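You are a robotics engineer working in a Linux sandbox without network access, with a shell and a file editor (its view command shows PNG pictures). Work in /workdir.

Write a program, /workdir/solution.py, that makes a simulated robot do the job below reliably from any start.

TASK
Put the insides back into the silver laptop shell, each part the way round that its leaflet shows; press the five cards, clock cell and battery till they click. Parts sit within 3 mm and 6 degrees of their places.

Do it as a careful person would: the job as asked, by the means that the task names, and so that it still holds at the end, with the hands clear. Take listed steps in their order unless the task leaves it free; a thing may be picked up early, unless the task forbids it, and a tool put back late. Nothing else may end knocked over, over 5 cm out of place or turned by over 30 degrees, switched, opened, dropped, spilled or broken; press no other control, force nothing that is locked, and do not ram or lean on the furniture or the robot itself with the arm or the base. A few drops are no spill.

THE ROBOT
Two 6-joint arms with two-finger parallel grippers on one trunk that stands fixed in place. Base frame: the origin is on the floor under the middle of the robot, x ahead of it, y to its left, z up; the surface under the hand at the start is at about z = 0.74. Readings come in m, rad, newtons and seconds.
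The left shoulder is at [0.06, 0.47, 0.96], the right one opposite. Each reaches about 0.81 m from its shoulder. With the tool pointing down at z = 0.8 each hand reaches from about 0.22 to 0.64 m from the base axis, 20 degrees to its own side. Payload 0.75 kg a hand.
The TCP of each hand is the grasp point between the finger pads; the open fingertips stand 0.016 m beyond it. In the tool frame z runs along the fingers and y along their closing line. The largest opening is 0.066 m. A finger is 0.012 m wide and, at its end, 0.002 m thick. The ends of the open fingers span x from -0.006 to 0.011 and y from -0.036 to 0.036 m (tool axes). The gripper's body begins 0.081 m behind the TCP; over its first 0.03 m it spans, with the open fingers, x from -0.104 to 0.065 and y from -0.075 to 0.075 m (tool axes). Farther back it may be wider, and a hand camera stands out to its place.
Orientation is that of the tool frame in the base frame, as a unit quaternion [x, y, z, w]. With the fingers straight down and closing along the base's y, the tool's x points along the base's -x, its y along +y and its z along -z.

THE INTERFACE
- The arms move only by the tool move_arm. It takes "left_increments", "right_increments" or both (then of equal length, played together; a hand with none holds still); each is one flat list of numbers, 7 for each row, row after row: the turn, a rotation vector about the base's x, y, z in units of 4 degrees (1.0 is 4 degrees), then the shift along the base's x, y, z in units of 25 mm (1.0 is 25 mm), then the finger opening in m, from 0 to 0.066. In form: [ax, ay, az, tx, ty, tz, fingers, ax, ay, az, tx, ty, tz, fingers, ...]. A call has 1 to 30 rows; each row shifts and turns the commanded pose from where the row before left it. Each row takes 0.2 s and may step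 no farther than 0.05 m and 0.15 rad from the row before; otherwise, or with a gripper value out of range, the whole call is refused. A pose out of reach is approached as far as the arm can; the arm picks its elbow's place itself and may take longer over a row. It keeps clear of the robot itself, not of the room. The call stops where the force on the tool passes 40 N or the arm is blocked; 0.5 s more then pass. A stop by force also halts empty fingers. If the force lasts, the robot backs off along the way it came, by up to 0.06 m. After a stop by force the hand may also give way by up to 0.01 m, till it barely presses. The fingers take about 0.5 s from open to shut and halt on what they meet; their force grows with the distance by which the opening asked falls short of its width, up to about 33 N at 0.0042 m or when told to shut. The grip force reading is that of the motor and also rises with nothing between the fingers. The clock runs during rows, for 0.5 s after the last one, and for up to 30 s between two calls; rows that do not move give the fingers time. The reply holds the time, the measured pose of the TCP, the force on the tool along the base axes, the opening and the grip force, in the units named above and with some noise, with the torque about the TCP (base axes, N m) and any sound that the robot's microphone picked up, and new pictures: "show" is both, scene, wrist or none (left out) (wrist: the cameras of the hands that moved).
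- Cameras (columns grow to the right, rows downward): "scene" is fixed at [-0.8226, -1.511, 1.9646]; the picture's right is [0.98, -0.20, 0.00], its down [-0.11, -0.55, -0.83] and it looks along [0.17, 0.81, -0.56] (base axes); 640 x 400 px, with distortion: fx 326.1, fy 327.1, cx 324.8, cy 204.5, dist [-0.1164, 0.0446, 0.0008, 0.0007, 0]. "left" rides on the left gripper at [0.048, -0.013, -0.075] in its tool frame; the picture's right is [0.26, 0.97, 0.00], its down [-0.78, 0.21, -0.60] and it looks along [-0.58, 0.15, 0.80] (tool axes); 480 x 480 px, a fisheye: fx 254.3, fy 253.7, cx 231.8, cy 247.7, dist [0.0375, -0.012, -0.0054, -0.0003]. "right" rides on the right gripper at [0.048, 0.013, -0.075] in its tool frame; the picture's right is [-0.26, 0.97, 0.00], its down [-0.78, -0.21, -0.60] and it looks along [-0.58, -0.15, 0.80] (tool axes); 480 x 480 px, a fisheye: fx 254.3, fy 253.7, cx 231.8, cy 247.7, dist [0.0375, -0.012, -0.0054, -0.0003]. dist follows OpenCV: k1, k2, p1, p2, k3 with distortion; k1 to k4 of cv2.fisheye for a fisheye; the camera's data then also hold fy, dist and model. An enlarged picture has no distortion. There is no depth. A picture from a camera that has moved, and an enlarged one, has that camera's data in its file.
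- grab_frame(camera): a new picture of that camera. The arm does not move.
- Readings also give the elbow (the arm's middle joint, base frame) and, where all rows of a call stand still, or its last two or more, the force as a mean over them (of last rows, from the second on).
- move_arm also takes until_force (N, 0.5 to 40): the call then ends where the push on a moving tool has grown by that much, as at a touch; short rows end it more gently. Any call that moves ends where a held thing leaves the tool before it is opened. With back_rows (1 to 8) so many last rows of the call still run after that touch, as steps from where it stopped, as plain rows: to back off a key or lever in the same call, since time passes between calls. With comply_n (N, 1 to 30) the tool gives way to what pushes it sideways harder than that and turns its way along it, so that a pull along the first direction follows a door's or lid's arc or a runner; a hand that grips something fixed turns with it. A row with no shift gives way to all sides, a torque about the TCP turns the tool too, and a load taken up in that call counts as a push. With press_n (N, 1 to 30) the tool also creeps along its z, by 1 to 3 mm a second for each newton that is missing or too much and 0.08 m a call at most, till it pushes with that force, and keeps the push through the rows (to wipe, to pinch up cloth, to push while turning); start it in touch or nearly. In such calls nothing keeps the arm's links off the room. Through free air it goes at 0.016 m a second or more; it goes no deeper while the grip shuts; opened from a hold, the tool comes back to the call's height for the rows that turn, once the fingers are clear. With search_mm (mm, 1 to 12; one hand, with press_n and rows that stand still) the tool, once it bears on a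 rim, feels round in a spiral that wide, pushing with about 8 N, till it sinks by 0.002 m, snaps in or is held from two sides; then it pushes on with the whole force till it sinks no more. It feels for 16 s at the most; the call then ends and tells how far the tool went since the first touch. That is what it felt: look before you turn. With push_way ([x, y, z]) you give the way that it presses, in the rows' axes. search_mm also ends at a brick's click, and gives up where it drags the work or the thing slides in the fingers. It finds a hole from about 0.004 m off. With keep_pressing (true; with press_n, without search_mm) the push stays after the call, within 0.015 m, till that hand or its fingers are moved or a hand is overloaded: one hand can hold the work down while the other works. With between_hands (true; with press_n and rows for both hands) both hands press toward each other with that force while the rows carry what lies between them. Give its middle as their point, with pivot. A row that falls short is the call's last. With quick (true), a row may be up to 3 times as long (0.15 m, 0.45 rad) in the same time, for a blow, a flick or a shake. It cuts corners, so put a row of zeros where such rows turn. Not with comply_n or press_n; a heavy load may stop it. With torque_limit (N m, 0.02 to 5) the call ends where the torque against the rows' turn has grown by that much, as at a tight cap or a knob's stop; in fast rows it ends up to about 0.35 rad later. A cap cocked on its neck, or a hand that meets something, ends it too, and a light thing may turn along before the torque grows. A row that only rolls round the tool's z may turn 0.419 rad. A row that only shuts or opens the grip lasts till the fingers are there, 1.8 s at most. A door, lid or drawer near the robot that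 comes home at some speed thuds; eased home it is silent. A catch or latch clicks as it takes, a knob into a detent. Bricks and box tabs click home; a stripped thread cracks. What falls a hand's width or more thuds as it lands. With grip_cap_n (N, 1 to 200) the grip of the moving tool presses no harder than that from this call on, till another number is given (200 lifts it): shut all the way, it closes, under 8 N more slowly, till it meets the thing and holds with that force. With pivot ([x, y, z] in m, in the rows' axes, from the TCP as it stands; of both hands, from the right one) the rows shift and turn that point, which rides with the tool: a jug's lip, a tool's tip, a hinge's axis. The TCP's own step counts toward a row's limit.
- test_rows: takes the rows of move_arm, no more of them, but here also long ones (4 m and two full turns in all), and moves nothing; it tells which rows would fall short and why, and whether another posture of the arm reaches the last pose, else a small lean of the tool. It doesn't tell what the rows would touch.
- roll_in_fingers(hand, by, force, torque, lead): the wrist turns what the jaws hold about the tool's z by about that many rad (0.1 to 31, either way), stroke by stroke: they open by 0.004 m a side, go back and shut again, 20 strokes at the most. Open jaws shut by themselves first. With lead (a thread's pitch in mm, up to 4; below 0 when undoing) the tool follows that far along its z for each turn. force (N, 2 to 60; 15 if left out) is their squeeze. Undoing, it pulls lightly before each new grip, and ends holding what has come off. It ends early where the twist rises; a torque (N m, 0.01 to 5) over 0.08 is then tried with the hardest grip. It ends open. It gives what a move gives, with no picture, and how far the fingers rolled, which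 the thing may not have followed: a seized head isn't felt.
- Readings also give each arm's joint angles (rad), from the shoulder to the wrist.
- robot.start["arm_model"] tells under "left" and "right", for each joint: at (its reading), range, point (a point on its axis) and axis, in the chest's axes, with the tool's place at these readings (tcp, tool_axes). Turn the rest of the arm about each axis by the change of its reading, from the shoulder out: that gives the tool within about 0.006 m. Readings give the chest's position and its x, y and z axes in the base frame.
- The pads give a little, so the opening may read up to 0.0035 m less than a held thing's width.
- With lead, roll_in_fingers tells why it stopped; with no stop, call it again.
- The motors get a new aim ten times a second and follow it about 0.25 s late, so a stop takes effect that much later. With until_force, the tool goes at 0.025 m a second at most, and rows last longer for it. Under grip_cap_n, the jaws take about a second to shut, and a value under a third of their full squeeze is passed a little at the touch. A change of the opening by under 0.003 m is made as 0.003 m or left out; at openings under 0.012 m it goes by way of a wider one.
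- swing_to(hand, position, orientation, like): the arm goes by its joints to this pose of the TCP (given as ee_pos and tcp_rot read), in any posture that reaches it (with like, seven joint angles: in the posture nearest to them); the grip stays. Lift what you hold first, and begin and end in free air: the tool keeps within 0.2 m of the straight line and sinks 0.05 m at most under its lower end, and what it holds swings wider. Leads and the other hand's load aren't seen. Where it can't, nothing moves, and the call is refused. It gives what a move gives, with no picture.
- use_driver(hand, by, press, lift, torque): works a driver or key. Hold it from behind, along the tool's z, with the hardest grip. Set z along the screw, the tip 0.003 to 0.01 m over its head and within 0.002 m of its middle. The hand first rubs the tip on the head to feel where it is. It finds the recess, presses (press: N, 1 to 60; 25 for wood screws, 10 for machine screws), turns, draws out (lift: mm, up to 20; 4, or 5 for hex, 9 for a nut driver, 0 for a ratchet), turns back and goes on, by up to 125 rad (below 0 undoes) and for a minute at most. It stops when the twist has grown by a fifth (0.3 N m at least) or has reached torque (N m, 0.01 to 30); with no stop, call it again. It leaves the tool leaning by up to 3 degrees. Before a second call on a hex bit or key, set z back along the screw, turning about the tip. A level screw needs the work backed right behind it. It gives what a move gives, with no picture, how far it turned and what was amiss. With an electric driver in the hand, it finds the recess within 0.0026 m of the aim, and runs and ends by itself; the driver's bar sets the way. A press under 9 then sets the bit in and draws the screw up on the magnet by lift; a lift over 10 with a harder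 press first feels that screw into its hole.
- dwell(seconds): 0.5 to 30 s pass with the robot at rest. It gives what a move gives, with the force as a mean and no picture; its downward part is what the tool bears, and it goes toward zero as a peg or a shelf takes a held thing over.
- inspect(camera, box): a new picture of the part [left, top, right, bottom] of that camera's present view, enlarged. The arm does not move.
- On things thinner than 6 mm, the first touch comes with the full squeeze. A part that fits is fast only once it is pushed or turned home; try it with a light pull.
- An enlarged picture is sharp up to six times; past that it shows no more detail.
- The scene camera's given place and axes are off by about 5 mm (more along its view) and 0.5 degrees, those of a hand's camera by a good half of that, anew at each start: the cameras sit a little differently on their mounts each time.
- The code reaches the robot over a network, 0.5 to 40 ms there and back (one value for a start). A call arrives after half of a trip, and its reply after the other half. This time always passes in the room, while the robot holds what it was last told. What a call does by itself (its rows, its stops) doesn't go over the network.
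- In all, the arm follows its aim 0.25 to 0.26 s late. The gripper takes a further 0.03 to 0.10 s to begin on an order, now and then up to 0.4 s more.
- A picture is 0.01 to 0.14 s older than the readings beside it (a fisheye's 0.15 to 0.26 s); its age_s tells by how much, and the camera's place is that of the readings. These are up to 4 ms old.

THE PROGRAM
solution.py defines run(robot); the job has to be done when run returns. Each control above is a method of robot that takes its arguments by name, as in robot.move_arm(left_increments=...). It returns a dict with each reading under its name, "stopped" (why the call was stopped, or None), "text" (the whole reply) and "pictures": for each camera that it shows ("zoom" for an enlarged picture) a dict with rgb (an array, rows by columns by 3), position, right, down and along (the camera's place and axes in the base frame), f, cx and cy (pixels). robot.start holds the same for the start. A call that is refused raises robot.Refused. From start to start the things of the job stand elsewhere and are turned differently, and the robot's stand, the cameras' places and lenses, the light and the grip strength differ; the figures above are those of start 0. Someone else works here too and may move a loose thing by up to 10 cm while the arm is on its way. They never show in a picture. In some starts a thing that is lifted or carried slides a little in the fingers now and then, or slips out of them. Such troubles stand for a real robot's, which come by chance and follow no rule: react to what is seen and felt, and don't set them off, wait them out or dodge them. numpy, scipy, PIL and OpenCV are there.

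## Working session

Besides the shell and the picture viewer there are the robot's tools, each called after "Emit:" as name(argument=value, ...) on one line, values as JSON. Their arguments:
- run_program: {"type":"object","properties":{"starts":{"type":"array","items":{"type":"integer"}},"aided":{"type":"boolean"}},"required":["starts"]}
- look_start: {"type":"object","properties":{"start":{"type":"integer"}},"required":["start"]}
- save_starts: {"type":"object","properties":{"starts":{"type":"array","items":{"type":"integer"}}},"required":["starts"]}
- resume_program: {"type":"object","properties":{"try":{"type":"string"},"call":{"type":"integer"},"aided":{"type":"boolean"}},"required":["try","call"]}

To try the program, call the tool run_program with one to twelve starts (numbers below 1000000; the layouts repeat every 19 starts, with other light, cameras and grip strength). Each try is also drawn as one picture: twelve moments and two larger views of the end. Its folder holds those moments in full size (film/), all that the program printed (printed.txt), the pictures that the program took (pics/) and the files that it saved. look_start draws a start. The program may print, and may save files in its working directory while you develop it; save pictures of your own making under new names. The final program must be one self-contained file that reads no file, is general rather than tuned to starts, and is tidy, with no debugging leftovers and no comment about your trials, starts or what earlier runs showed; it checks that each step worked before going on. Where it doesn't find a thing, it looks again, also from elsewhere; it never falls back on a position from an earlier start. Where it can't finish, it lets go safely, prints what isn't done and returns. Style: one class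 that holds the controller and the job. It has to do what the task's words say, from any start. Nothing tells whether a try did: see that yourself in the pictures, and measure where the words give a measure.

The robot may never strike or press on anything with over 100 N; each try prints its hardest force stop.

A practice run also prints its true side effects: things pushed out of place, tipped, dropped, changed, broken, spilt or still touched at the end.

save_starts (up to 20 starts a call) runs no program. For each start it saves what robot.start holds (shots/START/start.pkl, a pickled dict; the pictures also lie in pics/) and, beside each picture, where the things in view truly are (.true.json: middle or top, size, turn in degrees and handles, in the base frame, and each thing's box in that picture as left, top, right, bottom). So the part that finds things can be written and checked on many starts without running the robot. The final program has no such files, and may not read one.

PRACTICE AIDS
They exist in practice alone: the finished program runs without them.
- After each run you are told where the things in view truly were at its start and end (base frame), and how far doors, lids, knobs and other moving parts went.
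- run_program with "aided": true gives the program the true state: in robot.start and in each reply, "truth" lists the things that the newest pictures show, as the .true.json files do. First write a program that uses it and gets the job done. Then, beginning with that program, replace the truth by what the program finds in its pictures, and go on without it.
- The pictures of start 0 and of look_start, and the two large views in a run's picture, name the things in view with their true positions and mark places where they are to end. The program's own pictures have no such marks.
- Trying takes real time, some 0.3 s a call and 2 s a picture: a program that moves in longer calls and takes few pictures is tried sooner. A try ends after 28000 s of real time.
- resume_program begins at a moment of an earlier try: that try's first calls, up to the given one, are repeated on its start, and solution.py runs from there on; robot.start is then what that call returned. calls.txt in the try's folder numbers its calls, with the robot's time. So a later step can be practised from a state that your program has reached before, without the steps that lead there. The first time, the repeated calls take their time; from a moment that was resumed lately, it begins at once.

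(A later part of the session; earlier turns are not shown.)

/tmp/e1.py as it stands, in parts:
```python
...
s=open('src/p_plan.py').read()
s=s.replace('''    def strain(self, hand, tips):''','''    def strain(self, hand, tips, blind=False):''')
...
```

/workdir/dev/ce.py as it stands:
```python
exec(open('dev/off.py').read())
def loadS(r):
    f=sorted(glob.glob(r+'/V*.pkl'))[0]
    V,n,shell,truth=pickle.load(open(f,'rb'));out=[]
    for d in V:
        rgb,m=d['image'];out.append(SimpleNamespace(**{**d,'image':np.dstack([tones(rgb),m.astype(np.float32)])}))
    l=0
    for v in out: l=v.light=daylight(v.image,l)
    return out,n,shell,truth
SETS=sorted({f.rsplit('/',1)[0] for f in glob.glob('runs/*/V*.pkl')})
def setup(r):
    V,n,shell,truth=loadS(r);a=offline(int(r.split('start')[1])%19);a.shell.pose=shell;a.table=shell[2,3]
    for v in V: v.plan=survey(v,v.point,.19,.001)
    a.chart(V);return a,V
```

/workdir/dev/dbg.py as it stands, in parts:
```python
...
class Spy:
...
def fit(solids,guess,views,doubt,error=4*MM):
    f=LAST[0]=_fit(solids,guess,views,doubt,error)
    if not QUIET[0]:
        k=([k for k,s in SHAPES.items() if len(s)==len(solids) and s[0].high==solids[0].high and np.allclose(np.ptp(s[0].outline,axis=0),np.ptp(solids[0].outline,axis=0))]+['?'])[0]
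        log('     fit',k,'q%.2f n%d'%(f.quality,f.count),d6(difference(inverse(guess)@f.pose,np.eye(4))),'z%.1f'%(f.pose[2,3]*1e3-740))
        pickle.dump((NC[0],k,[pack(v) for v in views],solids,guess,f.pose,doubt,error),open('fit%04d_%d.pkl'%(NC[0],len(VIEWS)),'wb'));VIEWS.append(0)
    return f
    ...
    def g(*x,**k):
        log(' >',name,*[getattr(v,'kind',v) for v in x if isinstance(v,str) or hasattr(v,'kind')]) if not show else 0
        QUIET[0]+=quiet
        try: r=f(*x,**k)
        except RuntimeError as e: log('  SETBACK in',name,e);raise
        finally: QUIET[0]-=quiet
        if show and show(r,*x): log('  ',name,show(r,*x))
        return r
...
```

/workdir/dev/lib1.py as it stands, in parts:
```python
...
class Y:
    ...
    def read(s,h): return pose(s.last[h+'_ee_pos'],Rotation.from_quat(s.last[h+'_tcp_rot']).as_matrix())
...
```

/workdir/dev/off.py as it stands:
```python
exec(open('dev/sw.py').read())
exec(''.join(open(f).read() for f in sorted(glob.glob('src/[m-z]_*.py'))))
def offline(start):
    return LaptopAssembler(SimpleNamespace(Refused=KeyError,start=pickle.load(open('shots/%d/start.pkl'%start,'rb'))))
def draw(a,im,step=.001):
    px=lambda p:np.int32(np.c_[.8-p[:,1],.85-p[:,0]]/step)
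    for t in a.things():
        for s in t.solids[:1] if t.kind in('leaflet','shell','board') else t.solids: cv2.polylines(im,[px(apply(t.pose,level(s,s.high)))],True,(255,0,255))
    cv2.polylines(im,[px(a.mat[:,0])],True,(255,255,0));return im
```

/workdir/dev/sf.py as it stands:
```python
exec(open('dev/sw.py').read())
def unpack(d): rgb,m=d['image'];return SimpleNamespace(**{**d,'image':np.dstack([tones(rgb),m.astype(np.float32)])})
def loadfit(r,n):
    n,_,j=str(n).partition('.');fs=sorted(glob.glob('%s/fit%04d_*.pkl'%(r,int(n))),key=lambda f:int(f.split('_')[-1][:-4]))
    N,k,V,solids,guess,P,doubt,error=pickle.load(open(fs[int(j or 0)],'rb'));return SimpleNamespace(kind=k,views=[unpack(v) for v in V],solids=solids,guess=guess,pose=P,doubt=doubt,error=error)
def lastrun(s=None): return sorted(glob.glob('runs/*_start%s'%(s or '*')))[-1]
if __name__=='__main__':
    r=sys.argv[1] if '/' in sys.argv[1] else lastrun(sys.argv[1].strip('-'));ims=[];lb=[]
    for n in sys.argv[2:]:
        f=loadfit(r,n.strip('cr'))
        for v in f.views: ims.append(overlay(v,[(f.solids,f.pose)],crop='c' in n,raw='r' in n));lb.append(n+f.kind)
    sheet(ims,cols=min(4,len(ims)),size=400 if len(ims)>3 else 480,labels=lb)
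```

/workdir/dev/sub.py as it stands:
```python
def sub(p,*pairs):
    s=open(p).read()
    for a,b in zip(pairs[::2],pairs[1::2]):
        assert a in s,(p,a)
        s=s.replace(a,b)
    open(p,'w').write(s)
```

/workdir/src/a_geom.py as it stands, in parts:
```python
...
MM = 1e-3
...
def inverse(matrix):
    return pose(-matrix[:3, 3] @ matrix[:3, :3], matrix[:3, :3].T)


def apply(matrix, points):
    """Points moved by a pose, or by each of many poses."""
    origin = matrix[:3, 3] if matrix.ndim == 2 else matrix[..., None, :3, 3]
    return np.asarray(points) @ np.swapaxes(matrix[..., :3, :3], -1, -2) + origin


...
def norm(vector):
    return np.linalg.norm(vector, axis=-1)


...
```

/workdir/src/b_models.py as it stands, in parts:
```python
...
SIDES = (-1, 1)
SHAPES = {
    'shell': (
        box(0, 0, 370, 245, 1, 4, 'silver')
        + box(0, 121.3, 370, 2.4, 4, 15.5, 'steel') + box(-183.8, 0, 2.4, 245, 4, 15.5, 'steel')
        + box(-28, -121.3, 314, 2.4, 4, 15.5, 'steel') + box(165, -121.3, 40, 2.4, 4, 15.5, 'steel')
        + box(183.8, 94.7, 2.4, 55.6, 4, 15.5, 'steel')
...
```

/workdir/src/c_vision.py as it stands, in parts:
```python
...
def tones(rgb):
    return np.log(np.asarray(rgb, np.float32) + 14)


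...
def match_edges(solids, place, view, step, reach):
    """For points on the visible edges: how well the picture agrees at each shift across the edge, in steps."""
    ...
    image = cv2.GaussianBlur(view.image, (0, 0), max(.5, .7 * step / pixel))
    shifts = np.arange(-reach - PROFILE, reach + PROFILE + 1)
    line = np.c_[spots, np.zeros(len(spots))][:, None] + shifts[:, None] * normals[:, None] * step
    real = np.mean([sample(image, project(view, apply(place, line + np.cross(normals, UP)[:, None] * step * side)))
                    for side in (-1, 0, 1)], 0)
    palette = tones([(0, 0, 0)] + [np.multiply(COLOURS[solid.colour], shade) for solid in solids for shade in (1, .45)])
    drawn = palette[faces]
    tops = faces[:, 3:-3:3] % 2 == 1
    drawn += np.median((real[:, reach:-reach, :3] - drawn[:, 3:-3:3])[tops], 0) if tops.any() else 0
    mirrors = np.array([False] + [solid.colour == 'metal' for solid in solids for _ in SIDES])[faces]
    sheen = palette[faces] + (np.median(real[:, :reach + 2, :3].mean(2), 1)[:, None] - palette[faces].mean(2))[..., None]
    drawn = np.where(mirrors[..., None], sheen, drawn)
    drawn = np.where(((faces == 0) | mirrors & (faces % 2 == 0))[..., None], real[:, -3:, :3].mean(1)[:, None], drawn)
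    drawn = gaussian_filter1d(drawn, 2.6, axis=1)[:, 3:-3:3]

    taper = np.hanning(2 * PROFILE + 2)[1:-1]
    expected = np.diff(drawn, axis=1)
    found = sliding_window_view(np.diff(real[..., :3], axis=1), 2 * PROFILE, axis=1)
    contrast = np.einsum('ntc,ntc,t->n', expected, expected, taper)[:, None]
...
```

```bash
cd /workdir; nproc; cat > dev/ef.py <<'EOF'
# re-run saved fits with the present code: ef.py TAG [kinds]  -> /tmp/ef_TAG.pkl ; ef.py cmp A B
import sys
if sys.argv[1]=='cmp':
    import pickle,numpy as np
    A,B=(pickle.load(open('/tmp/ef_%s.pkl'%t,'rb')) for t in sys.argv[2:4])
    for k in sorted({v[0] for v in B.values()}):
        F=[f for f in B if B[f][0]==k and f in A];a,b=(np.array([D[f][1] for f in F]) for D in (A,B));g=a>.5
        d=np.array([np.linalg.norm((A[f][3]-B[f][3])[:3,3]) for f in F])*1e3
        print('%-14s n%3d good%3d q %.2f->%.2f p10 %.2f->%.2f lost %d gained %d  shift p50 %.2f p95 %.2f'%(k,len(F),g.sum(),a[g].mean(),b[g].mean(),np.percentile(a[g],10),np.percentile(b[g],10),(g&(b<.5)).sum(),(~g&(b>.5)).sum(),*np.percentile(d[g],[50,95])),[f[5:-4]+' %.2f>%.2f'%(x,y) for f,x,y in zip(F,a,b) if x>.5>y][:3])
    sys.exit()
exec(open('dev/ce.py').read())
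from multiprocessing import Pool
cv2.setNumThreads(1)
def unpack(d): rgb,m=d['image'];return SimpleNamespace(**{**d,'image':np.dstack([tones(rgb),m.astype(np.float32)])})
def one(f):
    N,k,V,solids,guess,P,doubt,error=pickle.load(open(f,'rb'))
    if sys.argv[2:] and k not in sys.argv[2:]: return f,None
    r=fit(SHAPES.get(k,solids),guess,[unpack(v) for v in V],doubt,error);return f,(k,r.quality,r.count,r.pose)
fs={}
for f in sorted(glob.glob('runs/056*/fit*.pkl'),key=lambda f:int(f.split('_')[-1][:-4])): fs.setdefault(f.rsplit('_',1)[0],f)
with Pool(4) as p: R={f:r for f,r in p.map(one,sorted(fs.values()),8) if r}
pickle.dump(R,open('/tmp/ef_%s.pkl'%sys.argv[1],'wb'));print(len(R))
EOF
export OMP_NUM_THREADS=1 OPENBLAS_NUM_THREADS=1; cp -r src src_056; time python3 dev/ef.py old
```

```text
2
1288
real	0m49.455s
user	1m35.971s
sys	0m1.572s
```

```bash
cd /workdir; export OMP_NUM_THREADS=1 OPENBLAS_NUM_THREADS=1; python3 - <<'EOF'
exec(open('dev/sub.py').read())
sub('src/c_vision.py',"""    drawn += np.median((real[:, reach:-reach, :3] - drawn[:, 3:-3:3])[tops], 0) if tops.any() else 0
    mirrors = np.array([False] + [solid.colour == 'metal' for solid in solids for _ in SIDES])[faces]
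""","""    light = np.median((real[:, reach:-reach, :3] - drawn[:, 3:-3:3])[tops], 0) if tops.any() else np.zeros(3)
    tint = light - view.light - np.mean(light - view.light)
    drawn += light - tint * max(0, 1 - .12 / (norm(tint) + 1e-6))
    mirrors = np.array([False] + [solid.colour in ('metal', 'brass') for solid in solids for _ in SIDES])[faces]
""")
EOF
python3 dev/ef.py a; python3 dev/ef.py cmp old a
```

```text
1288
?              n614 good607 q 0.80->0.80 p10 0.63->0.62 lost 0 gained 0  shift p50 0.00 p95 0.01 []
battery        n 49 good 49 q 0.90->0.90 p10 0.80->0.80 lost 0 gained 0  shift p50 0.00 p95 0.00 []
blower         n 23 good 23 q 0.97->0.97 p10 0.92->0.92 lost 0 gained 0  shift p50 0.00 p95 0.01 []
board          n 23 good 23 q 0.86->0.86 p10 0.82->0.82 lost 0 gained 0  shift p50 0.00 p95 0.00 []
cell           n 21 good 20 q 0.94->0.94 p10 0.86->0.86 lost 0 gained 0  shift p50 0.00 p95 0.00 []
chip           n 31 good 31 q 0.86->0.86 p10 0.79->0.79 lost 0 gained 0  shift p50 0.00 p95 0.00 []
drive          n  7 good  7 q 0.97->0.97 p10 0.95->0.95 lost 0 gained 0  shift p50 0.00 p95 0.00 []
hinge          n129 good116 q 0.76->0.69 p10 0.62->0.55 lost 3 gained 3  shift p50 0.10 p95 0.66 ['056_start11/fit1676_354 0.58>0.47', '056_start9/fit1510_532 0.72>0.40', '056_start9/fit1513_537 0.67>0.49']
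jack           n 21 good 21 q 0.76->0.75 p10 0.60->0.60 lost 0 gained 0  shift p50 0.01 p95 0.36 []
memory         n 55 good 55 q 0.95->0.95 p10 0.88->0.88 lost 0 gained 0  shift p50 0.00 p95 0.01 []
modem          n 24 good 24 q 0.89->0.89 p10 0.77->0.77 lost 0 gained 0  shift p50 0.00 p95 0.09 []
pipe           n 25 good 25 q 0.81->0.81 p10 0.71->0.71 lost 0 gained 0  shift p50 0.00 p95 0.00 []
port           n 27 good 26 q 0.81->0.81 p10 0.71->0.71 lost 0 gained 0  shift p50 0.00 p95 0.00 []
radio          n 25 good 25 q 0.94->0.94 p10 0.88->0.88 lost 0 gained 0  shift p50 0.00 p95 0.00 []
reader         n 27 good 27 q 0.88->0.88 p10 0.76->0.76 lost 0 gained 0  shift p50 0.00 p95 0.00 []
speaker        n 54 good 54 q 0.91->0.91 p10 0.79->0.79 lost 0 gained 0  shift p50 0.00 p95 0.00 []
storage        n 27 good 27 q 0.94->0.94 p10 0.78->0.78 lost 0 gained 0  shift p50 0.00 p95 0.00 []
upright caddy  n 28 good 28 q 0.87->0.87 p10 0.77->0.77 lost 0 gained 0  shift p50 0.00 p95 0.00 []
upright drive  n 78 good 38 q 0.70->0.66 p10 0.54->0.54 lost 0 gained 0  shift p50 0.00 p95 1.00 []
```

```bash
cd /workdir; sed -i "s/solid.colour in ('metal', 'brass') for/solid.colour == 'metal' for/" src/c_vision.py; python3 - <<'EOF'
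exec(open('dev/ce.py').read())
exec(open('dev/sf.py').read().split("if __name__")[0].split('\n',1)[1])
f=loadfit('runs/056_start9','1052');v=f.views[0]
r=fit(f.solids,f.guess,[v],f.doubt,f.error);print(r.quality,r.count)
finest=max(.2*MM,1.25*apply(inverse(f.guess),v.camera[:3,3])[2]/v.focal);print(finest,apply(inverse(f.guess),v.camera[:3,3])*1e3)
m=match_edges(f.solids,r.pose,v,finest,6);print(len(m.owner),np.unique(m.edge,return_counts=True),[(m.scores[m.edge==e,5:8].max(1)>.55).sum() for e in np.unique(m.edge)])
EOF
```

```text
0.6024096385542168 50
0.0015558483184392197 [  1.36  -1.85 336.44]
83 (array([ 8,  9, 10, 11]), array([ 3, 41,  3, 36])) [np.int64(0), np.int64(22), np.int64(0), np.int64(32)]
```

```bash
cd /workdir && wc -l src/*.py && cat src/a_geom.py src/b_models.py
```

```text
   144 src/a_geom.py
   338 src/b_models.py
   280 src/c_vision.py
   221 src/m_motion.py
   102 src/n_look.py
   108 src/o_find.py
    85 src/p_plan.py
   273 src/q_handle.py
   196 src/r_plates.py
    83 src/z_job.py
  1830 total
from contextlib import suppress
from functools import cache
from heapq import heappop, heappush
from itertools import pairwise, product
from types import SimpleNamespace

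import cv2
import numpy as np
from numpy.lib.stride_tricks import sliding_window_view
from scipy.ndimage import gaussian_filter1d
from scipy.optimize import least_squares
from scipy.spatial.transform import Rotation

MM = 1e-3
DEG = np.pi / 180
UP = np.array([0., 0., 1.])


def turn(vector):
    return cv2.Rodrigues(np.asarray(vector, float))[0]


def turn_vector(matrix):
    return Rotation.from_matrix(matrix[:3, :3]).as_rotvec()


def pose(position=(0, 0, 0), rotation=None):
    matrix = np.eye(4)
    matrix[:3, 3] = position
    if rotation is not None:
        matrix[:3, :3] = rotation
    return matrix


def flat(x, y, z, yaw=0.):
    return pose((x, y, z), turn(UP * yaw))


def inverse(matrix):
    return pose(-matrix[:3, 3] @ matrix[:3, :3], matrix[:3, :3].T)


def apply(matrix, points):
    """Points moved by a pose, or by each of many poses."""
    origin = matrix[:3, 3] if matrix.ndim == 2 else matrix[..., None, :3, 3]
    return np.asarray(points) @ np.swapaxes(matrix[..., :3, :3], -1, -2) + origin


def shifted(matrix, shift):
    return pose(matrix[:3, 3] + shift, matrix[:3, :3])


def nudged(matrix, step):
    """The pose moved by a shift and a turn about its own origin, both in the outer axes."""
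    return pose(matrix[:3, 3] + step[:3], turn(step[3:]) @ matrix[:3, :3])


def squared(matrix):
    """A pose rid of the rounding errors of many products."""
    return pose(matrix[:3, 3], turn(turn_vector(matrix)))


def difference(goal, start):
    return np.r_[goal[:3, 3] - start[:3, 3], turn_vector(goal[:3, :3] @ start[:3, :3].T)]


def yaw_of(matrix):
    return np.arctan2(matrix[1, 0] - matrix[0, 1], matrix[0, 0] + matrix[1, 1])


def wrap(angle):
    return (angle + np.pi) % (2 * np.pi) - np.pi


def norm(vector):
    return np.linalg.norm(vector, axis=-1)


def unit(vector):
    return vector / np.maximum(norm(vector), 1e-12)[..., None]


def tool_axes(heading, lean=0., roll=0.):
    """Tool rotation: fingers down, leaning toward `heading`, closing across it."""
    return turn(UP * heading) @ turn([0, -lean, 0]) @ turn([roll, 0, 0]) @ np.diag([-1., 1., -1.])


# Arm geometry. Joint angles are those of the right arm; the left arm's are mirrored on reading.
HANDS = ('left', 'right')
SHOULDER = {'left': np.array([.06, .47, .96]), 'right': np.array([.06, -.47, .96])}
MIRROR = {'left': np.array([-1, 1, 1, -1, 1, -1]), 'right': np.ones(6)}
UPPER_ARM, CRANK, FOREARM, HAND = np.hypot(.3, .06), np.arctan2(.06, .3), .3, .1995
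LOW = np.array([-1.9, -1.815, CRANK + .23, -2.5, .18, -3.054])
HIGH = np.array([1.9, 1.222, 3.107, 2.5, 2.199, 3.054])
FLANGE = np.array([[0., 0, 1], [0, 1, 0], [-1, 0, 0]])


def forward(hand, q):
    """Tool pose and Jacobian at the joint angles q."""
    waist = turn([0, 0, q[0]])
    elbow = SHOULDER[hand] + UPPER_ARM * waist @ [np.sin(q[1] + CRANK), 0, np.cos(q[1] + CRANK)]
    forearm = waist @ turn([0, q[1] + q[2] - np.pi / 2, 0])
    wrist = elbow + FOREARM * forearm[:, 0]
    palm = forearm @ turn([q[3], 0, 0]) @ turn([0, q[4], 0])
    tcp = wrist + HAND * palm[:, 0]
    axes = np.array([UP, waist[:, 1], waist[:, 1], forearm[:, 0], palm[:, 1], palm[:, 0]])
    points = np.array([SHOULDER[hand], SHOULDER[hand], elbow, wrist, wrist, wrist])
    jacobian = np.vstack([np.cross(axes, tcp - points).T, axes.T])
    return pose(tcp, palm @ turn([q[5], 0, 0]) @ FLANGE), jacobian


def backward(hand, tool, near=None):
    """Joint angles of one or many tool poses, with the wrist bent down (or as at `near`); NaN beyond reach."""
    x, y, z = np.moveaxis(tool[..., :3, 3] - HAND * tool[..., :3, 2] - SHOULDER[hand], -1, 0)
    bend = (x * x + y * y + z * z - UPPER_ARM ** 2 - FOREARM ** 2) / (2 * UPPER_ARM * FOREARM)
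    bend = np.arccos(np.where(np.abs(bend) <= 1, bend, np.nan))
    waist = np.arctan2(y, x)
    upper = np.arctan2(np.hypot(x, y), z) - np.arctan2(FOREARM * np.sin(bend), UPPER_ARM + FOREARM * np.cos(bend))
    along = np.stack([np.sin(upper + bend) * np.cos(waist), np.sin(upper + bend) * np.sin(waist), np.cos(upper + bend)], -1)
    across = np.stack([-np.sin(waist), np.cos(waist), 0 * waist], -1)
    rest = np.stack([along, across, np.cross(along, across)], -2) @ tool[..., :3, :3] @ FLANGE.T
    q = np.stack([waist, upper - CRANK, bend + CRANK, np.arctan2(rest[..., 1, 0], -rest[..., 2, 0]),
                  np.arccos(np.clip(rest[..., 0, 0], -1, 1)), np.arctan2(rest[..., 0, 1], rest[..., 0, 2])], -1)
    if near is not None and abs(wrap(q[3] - near[3])) > np.pi / 2 and q[4] + near[4] < .8:
        q[3:] = wrap(q[3] + np.pi), -q[4], wrap(q[5] + np.pi)
    return q


def leeway(q):
    """How far joint angles stay from their limits and from a stretched elbow or wrist; negative beyond."""
    return np.nan_to_num(np.minimum(q - LOW, HIGH - q).min(-1), nan=-1)


STIFFNESS = np.array([43., 265, 227, 78, 37, 10.4])


def slack(hand, q):
    """Where the joints' aims lie from their angles: the sag, and half the width of the friction band."""
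    tool, jacobian = forward(hand, q)
    lever = np.cross(tool[:3, 2], jacobian[3:].T)[:, 2]
    forearm = np.sin(q[1] + q[2])
    shoulder = 15 * np.sin(q[1] + CRANK) + 12 * forearm + 5 * lever[1]
    sag = -np.array([0, shoulder, 10 * forearm + 3 * lever[2], 0, 4 * lever[4], 0])
    return sag * 1e-3, np.array([3.8, 1.5 + .44 * abs(shoulder), 5, 1.5, 1, 4]) * 1e-3
# What the things look like: upright prisms, in mm, each in its own frame with z = 0 at its underside.
COLOURS = {
    'soot': (27, 27, 26), 'black': (58, 58, 57), 'grey': (127, 125, 123), 'silver': (159, 155, 148), 'steel': (162, 167, 169),
    'metal': (182, 181, 174), 'chrome': (211, 208, 203), 'white': (228, 227, 223), 'cream': (224, 220, 196),
    'brass': (160, 156, 132), 'tan': (125, 110, 95), 'gold': (175, 150, 85), 'yellow': (232, 193, 62), 'copper': (165, 101, 60), 'red': (152, 78, 75),
    'rose': (161, 71, 92), 'pink': (209, 154, 161), 'green': (68, 115, 76), 'blue': (70, 101, 142), 'mat': (82, 115, 142)}


def prism(points, low, high, colour):
    return [SimpleNamespace(outline=np.array(points, float) * MM, low=low * MM, high=high * MM, colour=colour)]


def box(x, y, length, width, low, high, colour, radius=0):
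    angles = (np.arange(4)[:, None] + ([.1, .5, .9] if radius else [.5])).ravel() * np.pi / 2
    rays = np.c_[np.cos(angles), np.sin(angles)]
    return prism((x, y) + np.sign(rays) * (length / 2 - radius, width / 2 - radius) + rays * radius, low, high, colour)


def oval(x, y, length, width, low, high, colour):
    angles = np.arange(24) * np.pi / 12
    return prism(np.c_[x + np.cos(angles) * length / 2, y + np.sin(angles) * width / 2], low, high, colour)


def disc(x, y, diameter, low, high, colour):
    return oval(x, y, diameter, diameter, low, high, colour)


def bar(start, end, width, low, high, colour):
    along = unit(np.subtract(end, start, dtype=float)) * width / 2
    across = np.array([-along[1], along[0]])
    return prism([start - across, end - across, end + across, start + across], low, high, colour)


def pocket(x, y, length, width, arm, thick, low, high, colour):
    """Four corner brackets round an opening."""
    return join(box(x + i * (length + thick - arm) / 2, y + j * (width + thick) / 2, arm + thick, thick, low, high, colour)
                + box(x + i * (length + thick) / 2, y + j * (width - arm) / 2, thick, arm, low, high, colour)
                for i in SIDES for j in SIDES)


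def moved(solids, place):
    return join(prism(apply(place, level(solid, 0))[:, :2] / MM, *(place[2, 3] + np.array([solid.low, solid.high])) / MM, solid.colour)
                for solid in solids)


def join(groups):
    return [solid for group in groups for solid in group]


SIDES = (-1, 1)
SHAPES = {
    'shell': (
        box(0, 0, 370, 245, 1, 4, 'silver')
        + box(0, 121.3, 370, 2.4, 4, 15.5, 'steel') + box(-183.8, 0, 2.4, 245, 4, 15.5, 'steel')
        + box(-28, -121.3, 314, 2.4, 4, 15.5, 'steel') + box(165, -121.3, 40, 2.4, 4, 15.5, 'steel')
        + box(183.8, 94.7, 2.4, 55.6, 4, 15.5, 'steel')
        + join(disc(x, y, 8, 4, 7.8, 'black') + disc(x, y, 4.8, 7.8, 7.8, 'gold') for x, y in (
            (-88, 58.8), (-30, 31.8), (43, 58.8), (27, 21.8), (-40.1, -35.2), (27, -66.2), (-40.1, -88.2), (-88, -110.2)))
        + join(disc(x, y, 8, 4, 7.8, 'black') + disc(x, y, 3.4, 7.8, 13, 'gold') for x, y in ((-88, -8.2), (43, -110.2)))
        + join(disc(-105, y, 3.5, 4, 14.7, 'gold') for y in (54.8, 8.8))
        + join(box(i * 162.5, 96.1, 36.8, 38.6, 4, 9.8, 'black') + pocket(i * 122, 96, 25.2, 39.2, 6, 2.1, 4, 9.4, 'black')
               + join(disc(i * 151, 96.1 + j * 12, 3.3, 9.8, 15.5, 'gold') for j in SIDES) for i in SIDES)
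        + pocket(0, 94.8, 205.4, 45.3, 10, 2.1, 4, 12.3, 'black') + box(50, 70.1, 25.3, 3.7, 4, 11.8, 'black')
        + pocket(-143, -66.2, 71.2, 101.2, 10, 2.3, 4, 9.5, 'black') + box(-143, -12.5, 40, 5.8, 4, 10.8, 'black')
        + pocket(92, -92.1, 61.2, 43.2, 6, 2.2, 4, 8.3, 'black')
        + pocket(164, -92.1, 27.2, 43.2, 6, 2.2, 4, 8.3, 'black')
        + pocket(136.6, -108.2, 13.3, 17.3, 3.2, 2, 4, 8.7, 'black')
        + join(box(118.1, 1.9 + j * 64.8, 123.4, 2.3, 4, 11.2, 'black') + box(63, 1.9 + j * 64.8, 14, 2.3, 11.2, 17.5, 'black')
               + box(63, 1.9 + j * 62.5, 14, 7, 17.5, 19, 'metal') for j in SIDES)
        + box(54.2, 1.9, 4.4, 43.7, 4, 13.6, 'black')),
    'board': (
        box(0, -.1, 145, 183, 0, 1.8, 'blue') + box(0, 0, 26, 26, 1.8, 16, 'soot')
        + join(disc(x, y, 9.1, 1.8, 1.8, 'copper') + disc(x, y, 4.6, 1.8, 1.8, 'blue') for x, y in ((-65.5, 17.2), (65.5, -85)))
        + box(-35.5, 57.4, 42.2, 42.2, 1.8, 5.1, 'rose') + pocket(-35.5, 57.4, 36.2, 36.2, 5.2, 2.2, 5.1, 7.2, 'rose')
        + join(disc(-35.5, 57.4 + j * 27, 8, 1.8, 8.2, 'grey') + disc(-35.5, 57.4 + j * 27, 2.8, 8.2, 15, 'grey') for j in SIDES)
        + join(box(x, y, length - 5, width - 5, 1.8, 5.1, 'black') + pocket(x, y, length + .8, width + .8, 3.9, 2.3, 1.8, 7.9, 'cream')
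               + box(x - length / 2 - 2.6, y, 4.4, width - 9, 1.8, 5.6, 'white') for x, y, length, width in (
                   (6.7, 57.4, 22, 42), (49.8, 47.5, 30, 68), (49.8, -40.8, 30, 68), (-41.5, -16.8, 30, 27), (-41.5, -63, 26, 22)))
        + disc(2.7, -63, 25.3, 1.8, 4.5, 'cream') + box(2.7, -63, 3.8, 11.8, 4.5, 4.5, 'gold')
        + join(disc(2.7 + i * 8.3, -63 + j * 8.3, 2.4, 4.5, 7.5, 'cream') for i in SIDES for j in SIDES)
        + join(box(x, y, 6.8, 6.8, 1.8, 5.1, 'grey') for x, y in ((-65.5, 63.5), (-65.5, 51.5), (-65.5, 39.5), (-47.5, 17.3)))),
    'chip': (
        box(0, 0, 34.8, 34.8, 0, 1.4, 'green') + box(0, 0, 12.5, 11, 1.4, 1.6, 'grey') + box(-1, 14, 16, 5, 1.4, 1.4, 'black')
        + box(-4, -15.2, 3, 3, 1.4, 1.4, 'white') + prism([(-16.7, 16.7), (-16.7, 14.2), (-14.2, 16.7)], 1.4, 1.4, 'gold')),
    'memory': (
        box(0, 0, 30, 68, 0, 1.4, 'green') + box(-13.3, 0, 3, 63, 1.4, 1.4, 'gold')
        + join(box(3, j * y, 13.8, 12, 1.4, 2.8, 'black') for y in (8, 24) for j in SIDES) + box(4, 0, 9.1, 34.2, 2.8, 2.8, 'white')),
    'storage': (
        box(0, 0, 22, 42, 0, 1.4, 'black') + box(-9.3, 0, 3, 37, 1.4, 1.4, 'gold')
        + box(2, 0, 14, 36, 1.4, 3, 'black') + box(2, 0, 10.1, 33.1, 3, 3, 'white')),
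    'modem': (
        box(0, 0, 26, 22, 0, 1.4, 'red') + box(-11.3, 0, 3, 17, 1.4, 1.4, 'gold')
        + box(2, 0, 18, 16, 1.4, 3, 'black') + box(2, 0, 14.1, 13.2, 3, 3, 'white')),
    'radio': (
        box(0, 0, 30, 27, 0, 1.4, 'green') + box(-13.3, 0, 3, 22, 1.4, 1.4, 'gold') + box(2, 0, 21.8, 20.8, 1.4, 3, 'chrome')),
    'cell': disc(0, 0, 20, 0, 3.2, 'metal'),
    'blower': (
        box(0, 0, 60, 60, 0, 10, 'black', 5) + disc(-2, 0, 17.3, 10, 10, 'white') + box(-27, 0, 5, 50.4, 10, 10, 'yellow')),
    'reader': (
        box(0, 0, 60, 42, 0, 1.4, 'green') + box(0, -4, 53.8, 32.8, 1.4, 8, 'chrome') + box(12, 16.8, 22, 4.8, 1.4, 4.4, 'cream')
        + join(box(x, -4, 4.8, 13.8, 8, 8, 'black') for x in (-16, 0, 16))),
    'port': (
        box(0, 0, 26, 42, 0, 1.4, 'green') + box(-9, 0, 4, 16, 1.4, 4.2, 'cream')
        + join(box(5, j * 10, 15, 14, 1.4, 8, 'chrome') for j in SIDES)),
    'jack': box(0, 0, 12, 16, 0, 14.4, 'yellow', 1) + box(0, -5, 9, 3.9, 15, 15, 'black'),
    'speaker': box(0, 0, 24, 38, 0, 11.4, 'black', 3.3) + box(0, 0, 9.1, 19.1, 12.3, 12.3, 'chrome', 4.4),
    'hinge': (
        box(0, 0, 34, 38, 0, 2, 'brass', 3) + join(disc(-10, j * 12, 5, 2, 2, 'black') for j in SIDES)
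        + box(1.5, 0, 15, 7.8, 9, 9, 'tan') + box(3, 0, 3.8, 11.8, 2, 12.6, 'brass') + box(12, 0, 5.3, 11.3, 6, 51.9, 'steel')),
    'caddy': (
        box(0, 0, 70, 100, 0, 9, 'black') + box(0, -2, 69, 95.2, 9.4, 9.4, 'chrome') + box(0, 48, 36, 3.2, 9, 9, 'gold')
        + disc(0, 31, 15.7, 9.4, 9.4, 'grey') + disc(0, 31, 12.8, 9.4, 9.4, 'chrome') + box(0, -12, 56, 58, 9.4, 9.4, 'white')),
    'drive': (
        box(1.3, 0, 126, 125.5, 0, 13, 'steel') + box(-63, 0, 2.8, 128, 0, 13.5, 'black') + box(3.4, 0, 62, 46, 13, 13, 'white')),
    'upright caddy': box(-.3, 0, 8.8, 100, 0, 70, 'black') + box(4.4, -2, .6, 95.2, .5, 69.5, 'chrome'),
    'upright drive': box(0, 0, 13, 125.5, 0, 126, 'steel') + box(0, 0, 13.5, 128, 126, 128.7, 'black'),
    'battery': (
        box(0, 0, 204, 44.3, 0, 16, 'black', 4) + box(-24.2, 0, 84.3, 28.2, 18, 18, 'white') + box(50.8, -18, 26, 5.2, 18, 18, 'yellow')),
    'pipe': (
        box(-59, -1, 15, 60, 0, 11.5, 'copper') + box(56, 0, 28, 28, 7.5, 10.5, 'copper') + box(56, 0, 13.7, 66, 10.5, 11.8, 'steel')
        + join(disc(56, j * 27, 4.4, 11.8, 11.8, 'black') for j in SIDES)
        + join(bar(start, end, 7.7, 11.5, 14.2, 'copper') for start, end in pairwise(
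            ((-59, -30.4), (-59, 20.8), (-51, 28), (-.6, 28), (9.1, 21.3), (23.1, 4.1), (34, 0), (69, 0))))),
}
FINGER = MM * np.array([(5, .2, 0), (-5, .2, 0), (5, 2, 0), (-5, 2, 0), (-40, 9, -95), (-40, 46, -95), (23, 9, -95), (23, 46, -95)])


def fingers(tip, gap, margin=0.):
    """The corners of both fingers."""
    grown = (FINGER[:, None] + margin * np.array([(1, 1, 1), (1, -1, 1), (-1, -1, 1), (-1, 1, 1)])).reshape(-1, 3)
    return [apply(tip, (grown + (0, gap / 2, 0)) * (1, side, 1)) for side in SIDES]


def finger_skin():
    """Points on the surface of one finger, close together at its end."""
    rings = []
    for depth in (0, 2, 5, 9, 14, 20, 28, 38, 50, 62, 80):
        across = np.linspace(-5 - .37 * depth, 5 + .19 * depth + 4 * (depth > 40), 7)
        inner, outer = .2 + .1 * depth, 2 + .45 * depth
        rings += [(x, y, -depth) for x in across for y in (inner, outer)] + [(x, (inner + outer) / 2, -depth) for x in across[[0, -1]]]
    return MM * np.array(rings)


SKIN = finger_skin()
BODY = MM * np.array([(x, y, z) for x in np.linspace(-107, 62, 7) for y in np.linspace(-75, 75, 5) for z in (-97, -127)])


def gripper(gap):
    return np.vstack([(SKIN + (0, gap / 2, 0)) * (1, side, 1) for side in SIDES] + [BODY])


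def clearance(points, things, most=.012):
    """The least distance, up to `most`, from each set of points to the things."""
    flat_points = points.reshape(-1, 3)
    least = np.full(len(flat_points), most)
    for thing in things:
        hull = apply(thing.pose, corners(thing.solids))
        near = np.flatnonzero(np.all((flat_points < hull.max(0) + most) & (flat_points > hull.min(0) - (most, most, 1)), 1))
        local = apply(inverse(thing.pose), flat_points[near])
        for solid in thing.solids if len(near) else []:
            close = np.all((local[:, :2] > solid.outline.min(0) - most) & (local[:, :2] < solid.outline.max(0) + most), 1)
            close &= local[:, 2] < solid.high + most
            normals = unit(np.roll(solid.outline, -1, 0) - solid.outline) @ [[0, -1], [1, 0]]
            aside = (local[close, :2] @ normals.T - (solid.outline * normals).sum(1)).max(1)
            least[near[close]] = np.minimum(least[near[close]], np.maximum(aside, local[close, 2] - solid.high))
    return least.reshape(points.shape[:-1]).min(-1)


# The leaflet's steps: each part, what it sits on, and its place there (x, y, z in mm, turn in degrees).
STEPS = (
    ('blower', 'shell', -128, 31.8, 4, 0), ('jack', 'shell', 136.6, -108.2, 4, 0), ('board', 'shell', -22.5, -25.3, 7.8, 0),
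    ('chip', 'board', -35.5, 57.4, 5.6, 0), ('pipe', 'board', -91.5, 57.4, -2, 0),
    ('memory', 'board', 49.8, 47.5, 5.1, 0), ('memory', 'board', 49.8, -40.8, 5.1, 0), ('cell', 'board', 2.7, -63, 4.5, 0),
    ('modem', 'board', -41.5, -63, 5.1, 0), ('radio', 'board', -41.5, -16.8, 5.1, 0), ('storage', 'board', 6.7, 57.4, 5.1, 0),
    ('port', 'shell', 164, -92.1, 4, 0), ('reader', 'shell', 92, -92.1, 4, 0),
    ('caddy', 'shell', -143, -66.2, 4, 0), ('drive', 'shell', 120.7, 1.9, 4, 180),
    ('speaker', 'shell', -122, 96, 4, 0), ('speaker', 'shell', 122, 96, 4, 0), ('battery', 'shell', 0, 94.8, 4, 0),
    ('hinge', 'shell', -161, 96.1, 9.8, 180), ('hinge', 'shell', 161, 96.1, 9.8, 0))
CARDS = ('memory', 'storage', 'modem', 'radio')
THIN = (*CARDS, 'chip', 'cell')
CLICKING = (*CARDS, 'cell', 'battery')
UNDER = {**dict.fromkeys(THIN, ['board']), 'pipe': ['blower', 'chip']}
EQUAL_TURNS = {'speaker': (0, 180), 'cell': range(0, 360, 15)}
PEDESTAL = .0135

# The two hinges differ only in the mottling of their plates: this is the right one's less the left one's, along one side, 2 mm a cell.
MOTTLING = np.array([[int(digit) - 4 for digit in row] for row in (
    '344344346434445', '223344357643456', '654465324653335', '555564113653213', '235455125564334')])

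# Where to pinch each part: x, y, the closing line's direction, the width there, the fingertips' height, and a cost.
PINCHES = {
    'blower': [(0, y, 0, 60, 3, abs(y) / 20) for y in (-10, 0, 10)] + [(x, 0, 90, 60, 3, abs(x) / 20) for x in (-10, 0, 10)],
    'jack': [(0, 0, 0, 12, 6.5, 0), (0, 0, 90, 16, 6.5, .2)],
    'board': [(0, 0, 0, 26, 5, 0), (0, 0, 90, 26, 5, 0)],
    'chip': [(0, 0, 0, 34.8, -.6, 0), (0, 0, 90, 34.8, -.6, .2)],
    'pipe': [(-20, 28, 90, 7.7, 9.5, .2), (-10, 28, 90, 7.7, 9.5, 0), (16, 12.7, 39, 7.7, 9.5, .3)],
    'memory': [(0, y, 0, 30, -.3, abs(y) / 20) for y in (-12, 0, 12)],
    'storage': [(0, 0, 0, 22, -.3, .6), (0, 0, 90, 42, -.3, 0)],
    'modem': [(0, 0, 0, 26, -.3, .6), (0, 0, 90, 22, -.3, 0)],
    'radio': [(0, 0, 0, 30, -.3, .6), (0, 0, 90, 27, -.3, 0)],
    'cell': [(0, 0, direction, 20, .3, 0) for direction in range(0, 180, 30)],
    'port': [(5, 0, 90, 34, 2.5, 0), (5, -10, 0, 15, 4.6, .8), (5, 10, 0, 15, 4.6, .8)],
    'reader': [(0, -4, 0, 53.8, 2.5, .2), (-8, -4, 90, 32.8, 2.5, 0)],
    'speaker': [(0, 0, 0, 24, 4, 0), (0, 0, 90, 38, 6, .1), (0, 0, 0, 24, 6, .2)],
    'battery': [(x, 0, 90, 44, z, abs(x) / 20 + (z < 7)) for x in (-20, -10, 0, 10, 20) for z in (2, 9.5)],
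    'hinge': [(12, 0, 0, 6, 25, 0), (12, 0, 90, 12, 25, .2)],
    'upright caddy': [(0, 0, 0, 9.4, 48, 0)],
    'upright drive': [(0, 0, 0, 13, 104, 0)],
}
TOWING = {'battery': [(x, 0, 90, 44, 9.5, .5) for x in (-90, -70, -45, 45, 70, 90)]}

# The squeeze in N, the height of what guides a part into its place, and how far above its place it may be let go.
HANDLING = {kind: SimpleNamespace(squeeze=squeeze, rim=rim * MM, drop=drop * MM) for kinds, squeeze, rim, drop in (
    (CARDS, 12, 2.8, 1.6), (['chip'], 12, 1.8, 1.2), (['cell'], 10, 3, 1.3), (['blower'], 20, 10.7, 0), (['board'], 200, 5.2, 0),
    (['pipe'], 20, 6, 0), (['jack', 'port', 'reader'], 15, 4.7, 0), (['speaker'], 25, 5.7, 0), (['hinge'], 15, 5.7, 0),
    (['battery'], 200, 8.3, 4.5), (['upright caddy'], 200, 5.5, 0), (['upright drive'], 200, 7.2, 0)) for kind in kinds}


def footprint(solids, spacing=.008):
    """Points all over the underside of a shape's hull."""
    hull = cv2.convexHull(np.float32(corners(solids)[:, :2]))
    rim = [np.linspace(a, b, int(norm(b - a) / spacing * 2) + 1, endpoint=False) for a, b in pairwise([*hull[:, 0], hull[0, 0]])]
    inner = [(x, y) for x in np.arange(-.12, .12, spacing) for y in np.arange(-.12, .12, spacing)
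             if cv2.pointPolygonTest(hull, (x, y), False) > 0]
    return np.pad(np.vstack([*rim, inner]), ((0, 0), (0, 1)))


def ways(kind, tips, widths, costs, rough=False):
    """Grips in a part's own frame: fingertip poses, widths, costs and the points of the just opened gripper."""
    points = [apply(tip, gripper(width + 3 * MM)) + UP * HANDLING[kind].drop for tip, width in zip(tips, widths)]
    return SimpleNamespace(tips=np.array(tips), widths=np.array(widths), costs=np.array(costs), points=np.array(points),
                           rough=np.full(len(tips), rough))


@cache
def grips(kind, rough=False):
    """All ways to pinch a part. Rough ones may be askew to its sides, too flat for the camera or, to tow it, far off its middle."""
    found, pinches, askew = [], PINCHES[kind] + TOWING.get(kind, []) * rough, (-30, -15, 0, 15, 30) if rough else (0,)
    pad = MM * np.array([(x, 0, -depth) for x in np.linspace(-5, 5, 21) for depth in np.arange(0, 3, .5)])
    for (x, y, direction, width, height, cost), skew, side, lean in product(pinches, askew, SIDES, range(-36, 55 if rough else 37, 6)):
        top = max(solid.high for solid in SHAPES[kind] if cv2.pointPolygonTest(np.float32(solid.outline), (x * MM, y * MM), True) > -.004)
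        axes = tool_axes((direction + skew + 90 * side) * DEG, lean * DEG)
        points = pad @ axes.T
        z = height * MM - points[:, 2].min()
        middle = points[points[:, 2] + z < top].mean(0)
        width = width / np.cos(skew * DEG) + 14 * abs(np.tan(skew * DEG))
        found.append((pose((x * MM - middle[0], y * MM - middle[1], z), axes), width * MM, cost + (lean / 50) ** 2 + abs(skew) / 10))
    room = clearance(ways(kind, *zip(*found)).points, [SimpleNamespace(solids=SHAPES[kind], pose=np.eye(4))])
    return ways(kind, *zip(*(way for way, free in zip(found, room) if free > .3 * MM and way[1] < .062)), rough)


# The caddy and the drive are wider than the fingers open. Each is pushed till its foot, its +x end, meets the shell, is tipped up
# there, taken by its faces, set on its foot at a slant some way short of its place, lowered, and nudged home.
PLATES = {'caddy': MM * np.array([70, 100, 9.4]), 'drive': MM * np.array([128.7, 127, 13.2])}
SHORT = {'caddy': .0065, 'drive': .026}
SLANT = 45 * DEG
GYRATION = .6


def tipped(kind, angle):
    """A plate tipped up about the lower edge of its foot."""
    foot = flat(PLATES[kind][0] / 2, 0, 0)
    return foot @ pose(rotation=turn([0, angle, 0])) @ inverse(foot)


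def upright(kind):
    """The frame of a plate's upright shape in its own."""
    return pose(PLATES[kind] * (.5, 0, .5), turn([0, -np.pi / 2, 0]))


def halves(kind, side):
    """Half a plate's length and width when it is pushed toward one of its four sides, and the opening to push it with."""
    length, width = PLATES[kind][side % 2] / 2, PLATES[kind][1 - side % 2] / 2
    return length, width, np.minimum(2 * width - .018, .066)


@cache
def pushers(kind, heights, shut):
    """Poses of fingertips that push along x on a plate's edge at x = 0, some mm above its underside, and their costs.
    Open fingers push side by side, shut ones with the back of one of them."""
    tips, costs, ridges = [], [], np.linspace(FINGER[[2, 3]], FINGER[[7, 5]], 200).reshape(-1, 3)
    for height, heading, lean in product(heights, np.radians((90, -90) if shut else (0, 180)), range(-24, 49, 12)):
        axes = tool_axes(heading, lean * DEG)
        points = np.vstack([ridges, ridges * (1, -1, 1)]) @ axes.T
        z = height * MM - points[:, 2].min()
        points = points[points[:, 2] + z < PLATES[kind][2]]
        tips.append(pose((-points[:, 0].max(), -points[:, 1].mean(), z), axes))
        costs.append(((lean - 12 * np.cos(heading)) / 30) ** 2 + (height - heights[0]) / 2)
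    return np.array(tips), np.array(costs)


def lever_point(kind, angle, height):
    """Where a point on a plate's rear end gets to when the plate is tipped up with its foot against a stop."""
    length, _, thickness = PLATES[kind]
    return apply(tipped(kind, angle), (-length / 2, 0, height)) - (thickness * np.sin(angle), 0, 0)


@cache
def levers(kind, step):
    """Ways for the open fingers to tip a plate up by the pad of one of them, the tool rolling along for part of the way."""
    paths, costs = [], []
    for side, lean, follow in product(SIDES, (0, 15, 30, -15), (50, 40, 30)):
        paths.append([])
        for angle in np.radians(np.arange(0, 91, step)):
            axes = turn([0, min(angle, follow * DEG) - 14 * DEG, 0]) @ tool_axes(side * np.pi / 2, lean * DEG)
            point = lever_point(kind, angle, .003 + .005 * abs(np.sin(lean * DEG)))
            paths[-1].append(pose(point - side * axes[:, 1] * .033, axes))
        costs.append(abs(lean) / 20 + (50 - follow) / 10)
    return np.array(paths), np.array(costs)


def twist(starts, ends):
    """The steady motion between places (x + i y, yaw) in the plane: the way in the mover's own axes, and the turn."""
    angle = wrap((ends - starts)[..., 1].real)
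    return (ends - starts)[..., 0] * np.exp(-1j * (starts[..., 1] + angle / 2)) / np.sinc(angle / 2 / np.pi), angle


def glide(start, way, angle, shares):
    """The positions and headings, as complex numbers, at shares of a steady motion."""
    way, angle = way[..., None] * shares, angle[..., None] * shares
    return start[0] + way * np.exp(1j * (start[1] + angle / 2)) * np.sinc(angle / 2 / np.pi), np.exp(1j * (start[1] + angle))


def level_poses(positions, headings, z):
    matrices = np.tile(flat(0, 0, z), (len(positions), 1, 1))
    for column, values in ((0, headings), (1, 1j * headings), (3, positions)):
        matrices[:, 0, column], matrices[:, 1, column] = values.real, values.imag
    return matrices


def thrust(kind, way, angle):
    """How to push a plate through steady motions: toward which side, where across it, and how near that comes to slipping."""
    side = np.rint(np.angle(way) / np.pi * 2).astype(int) % 4
    way = way / 1j ** side + 1e-9
    length, width, gap = halves(kind, side)
    across = -(GYRATION * (length ** 2 + width ** 2) * angle + length * way.imag) / way.real
    play = width - gap / 2 - .007
    return side, np.clip(across, -play, play), np.maximum(np.abs(way.imag / way.real) / .5, np.abs(across) / (width - .012))
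```

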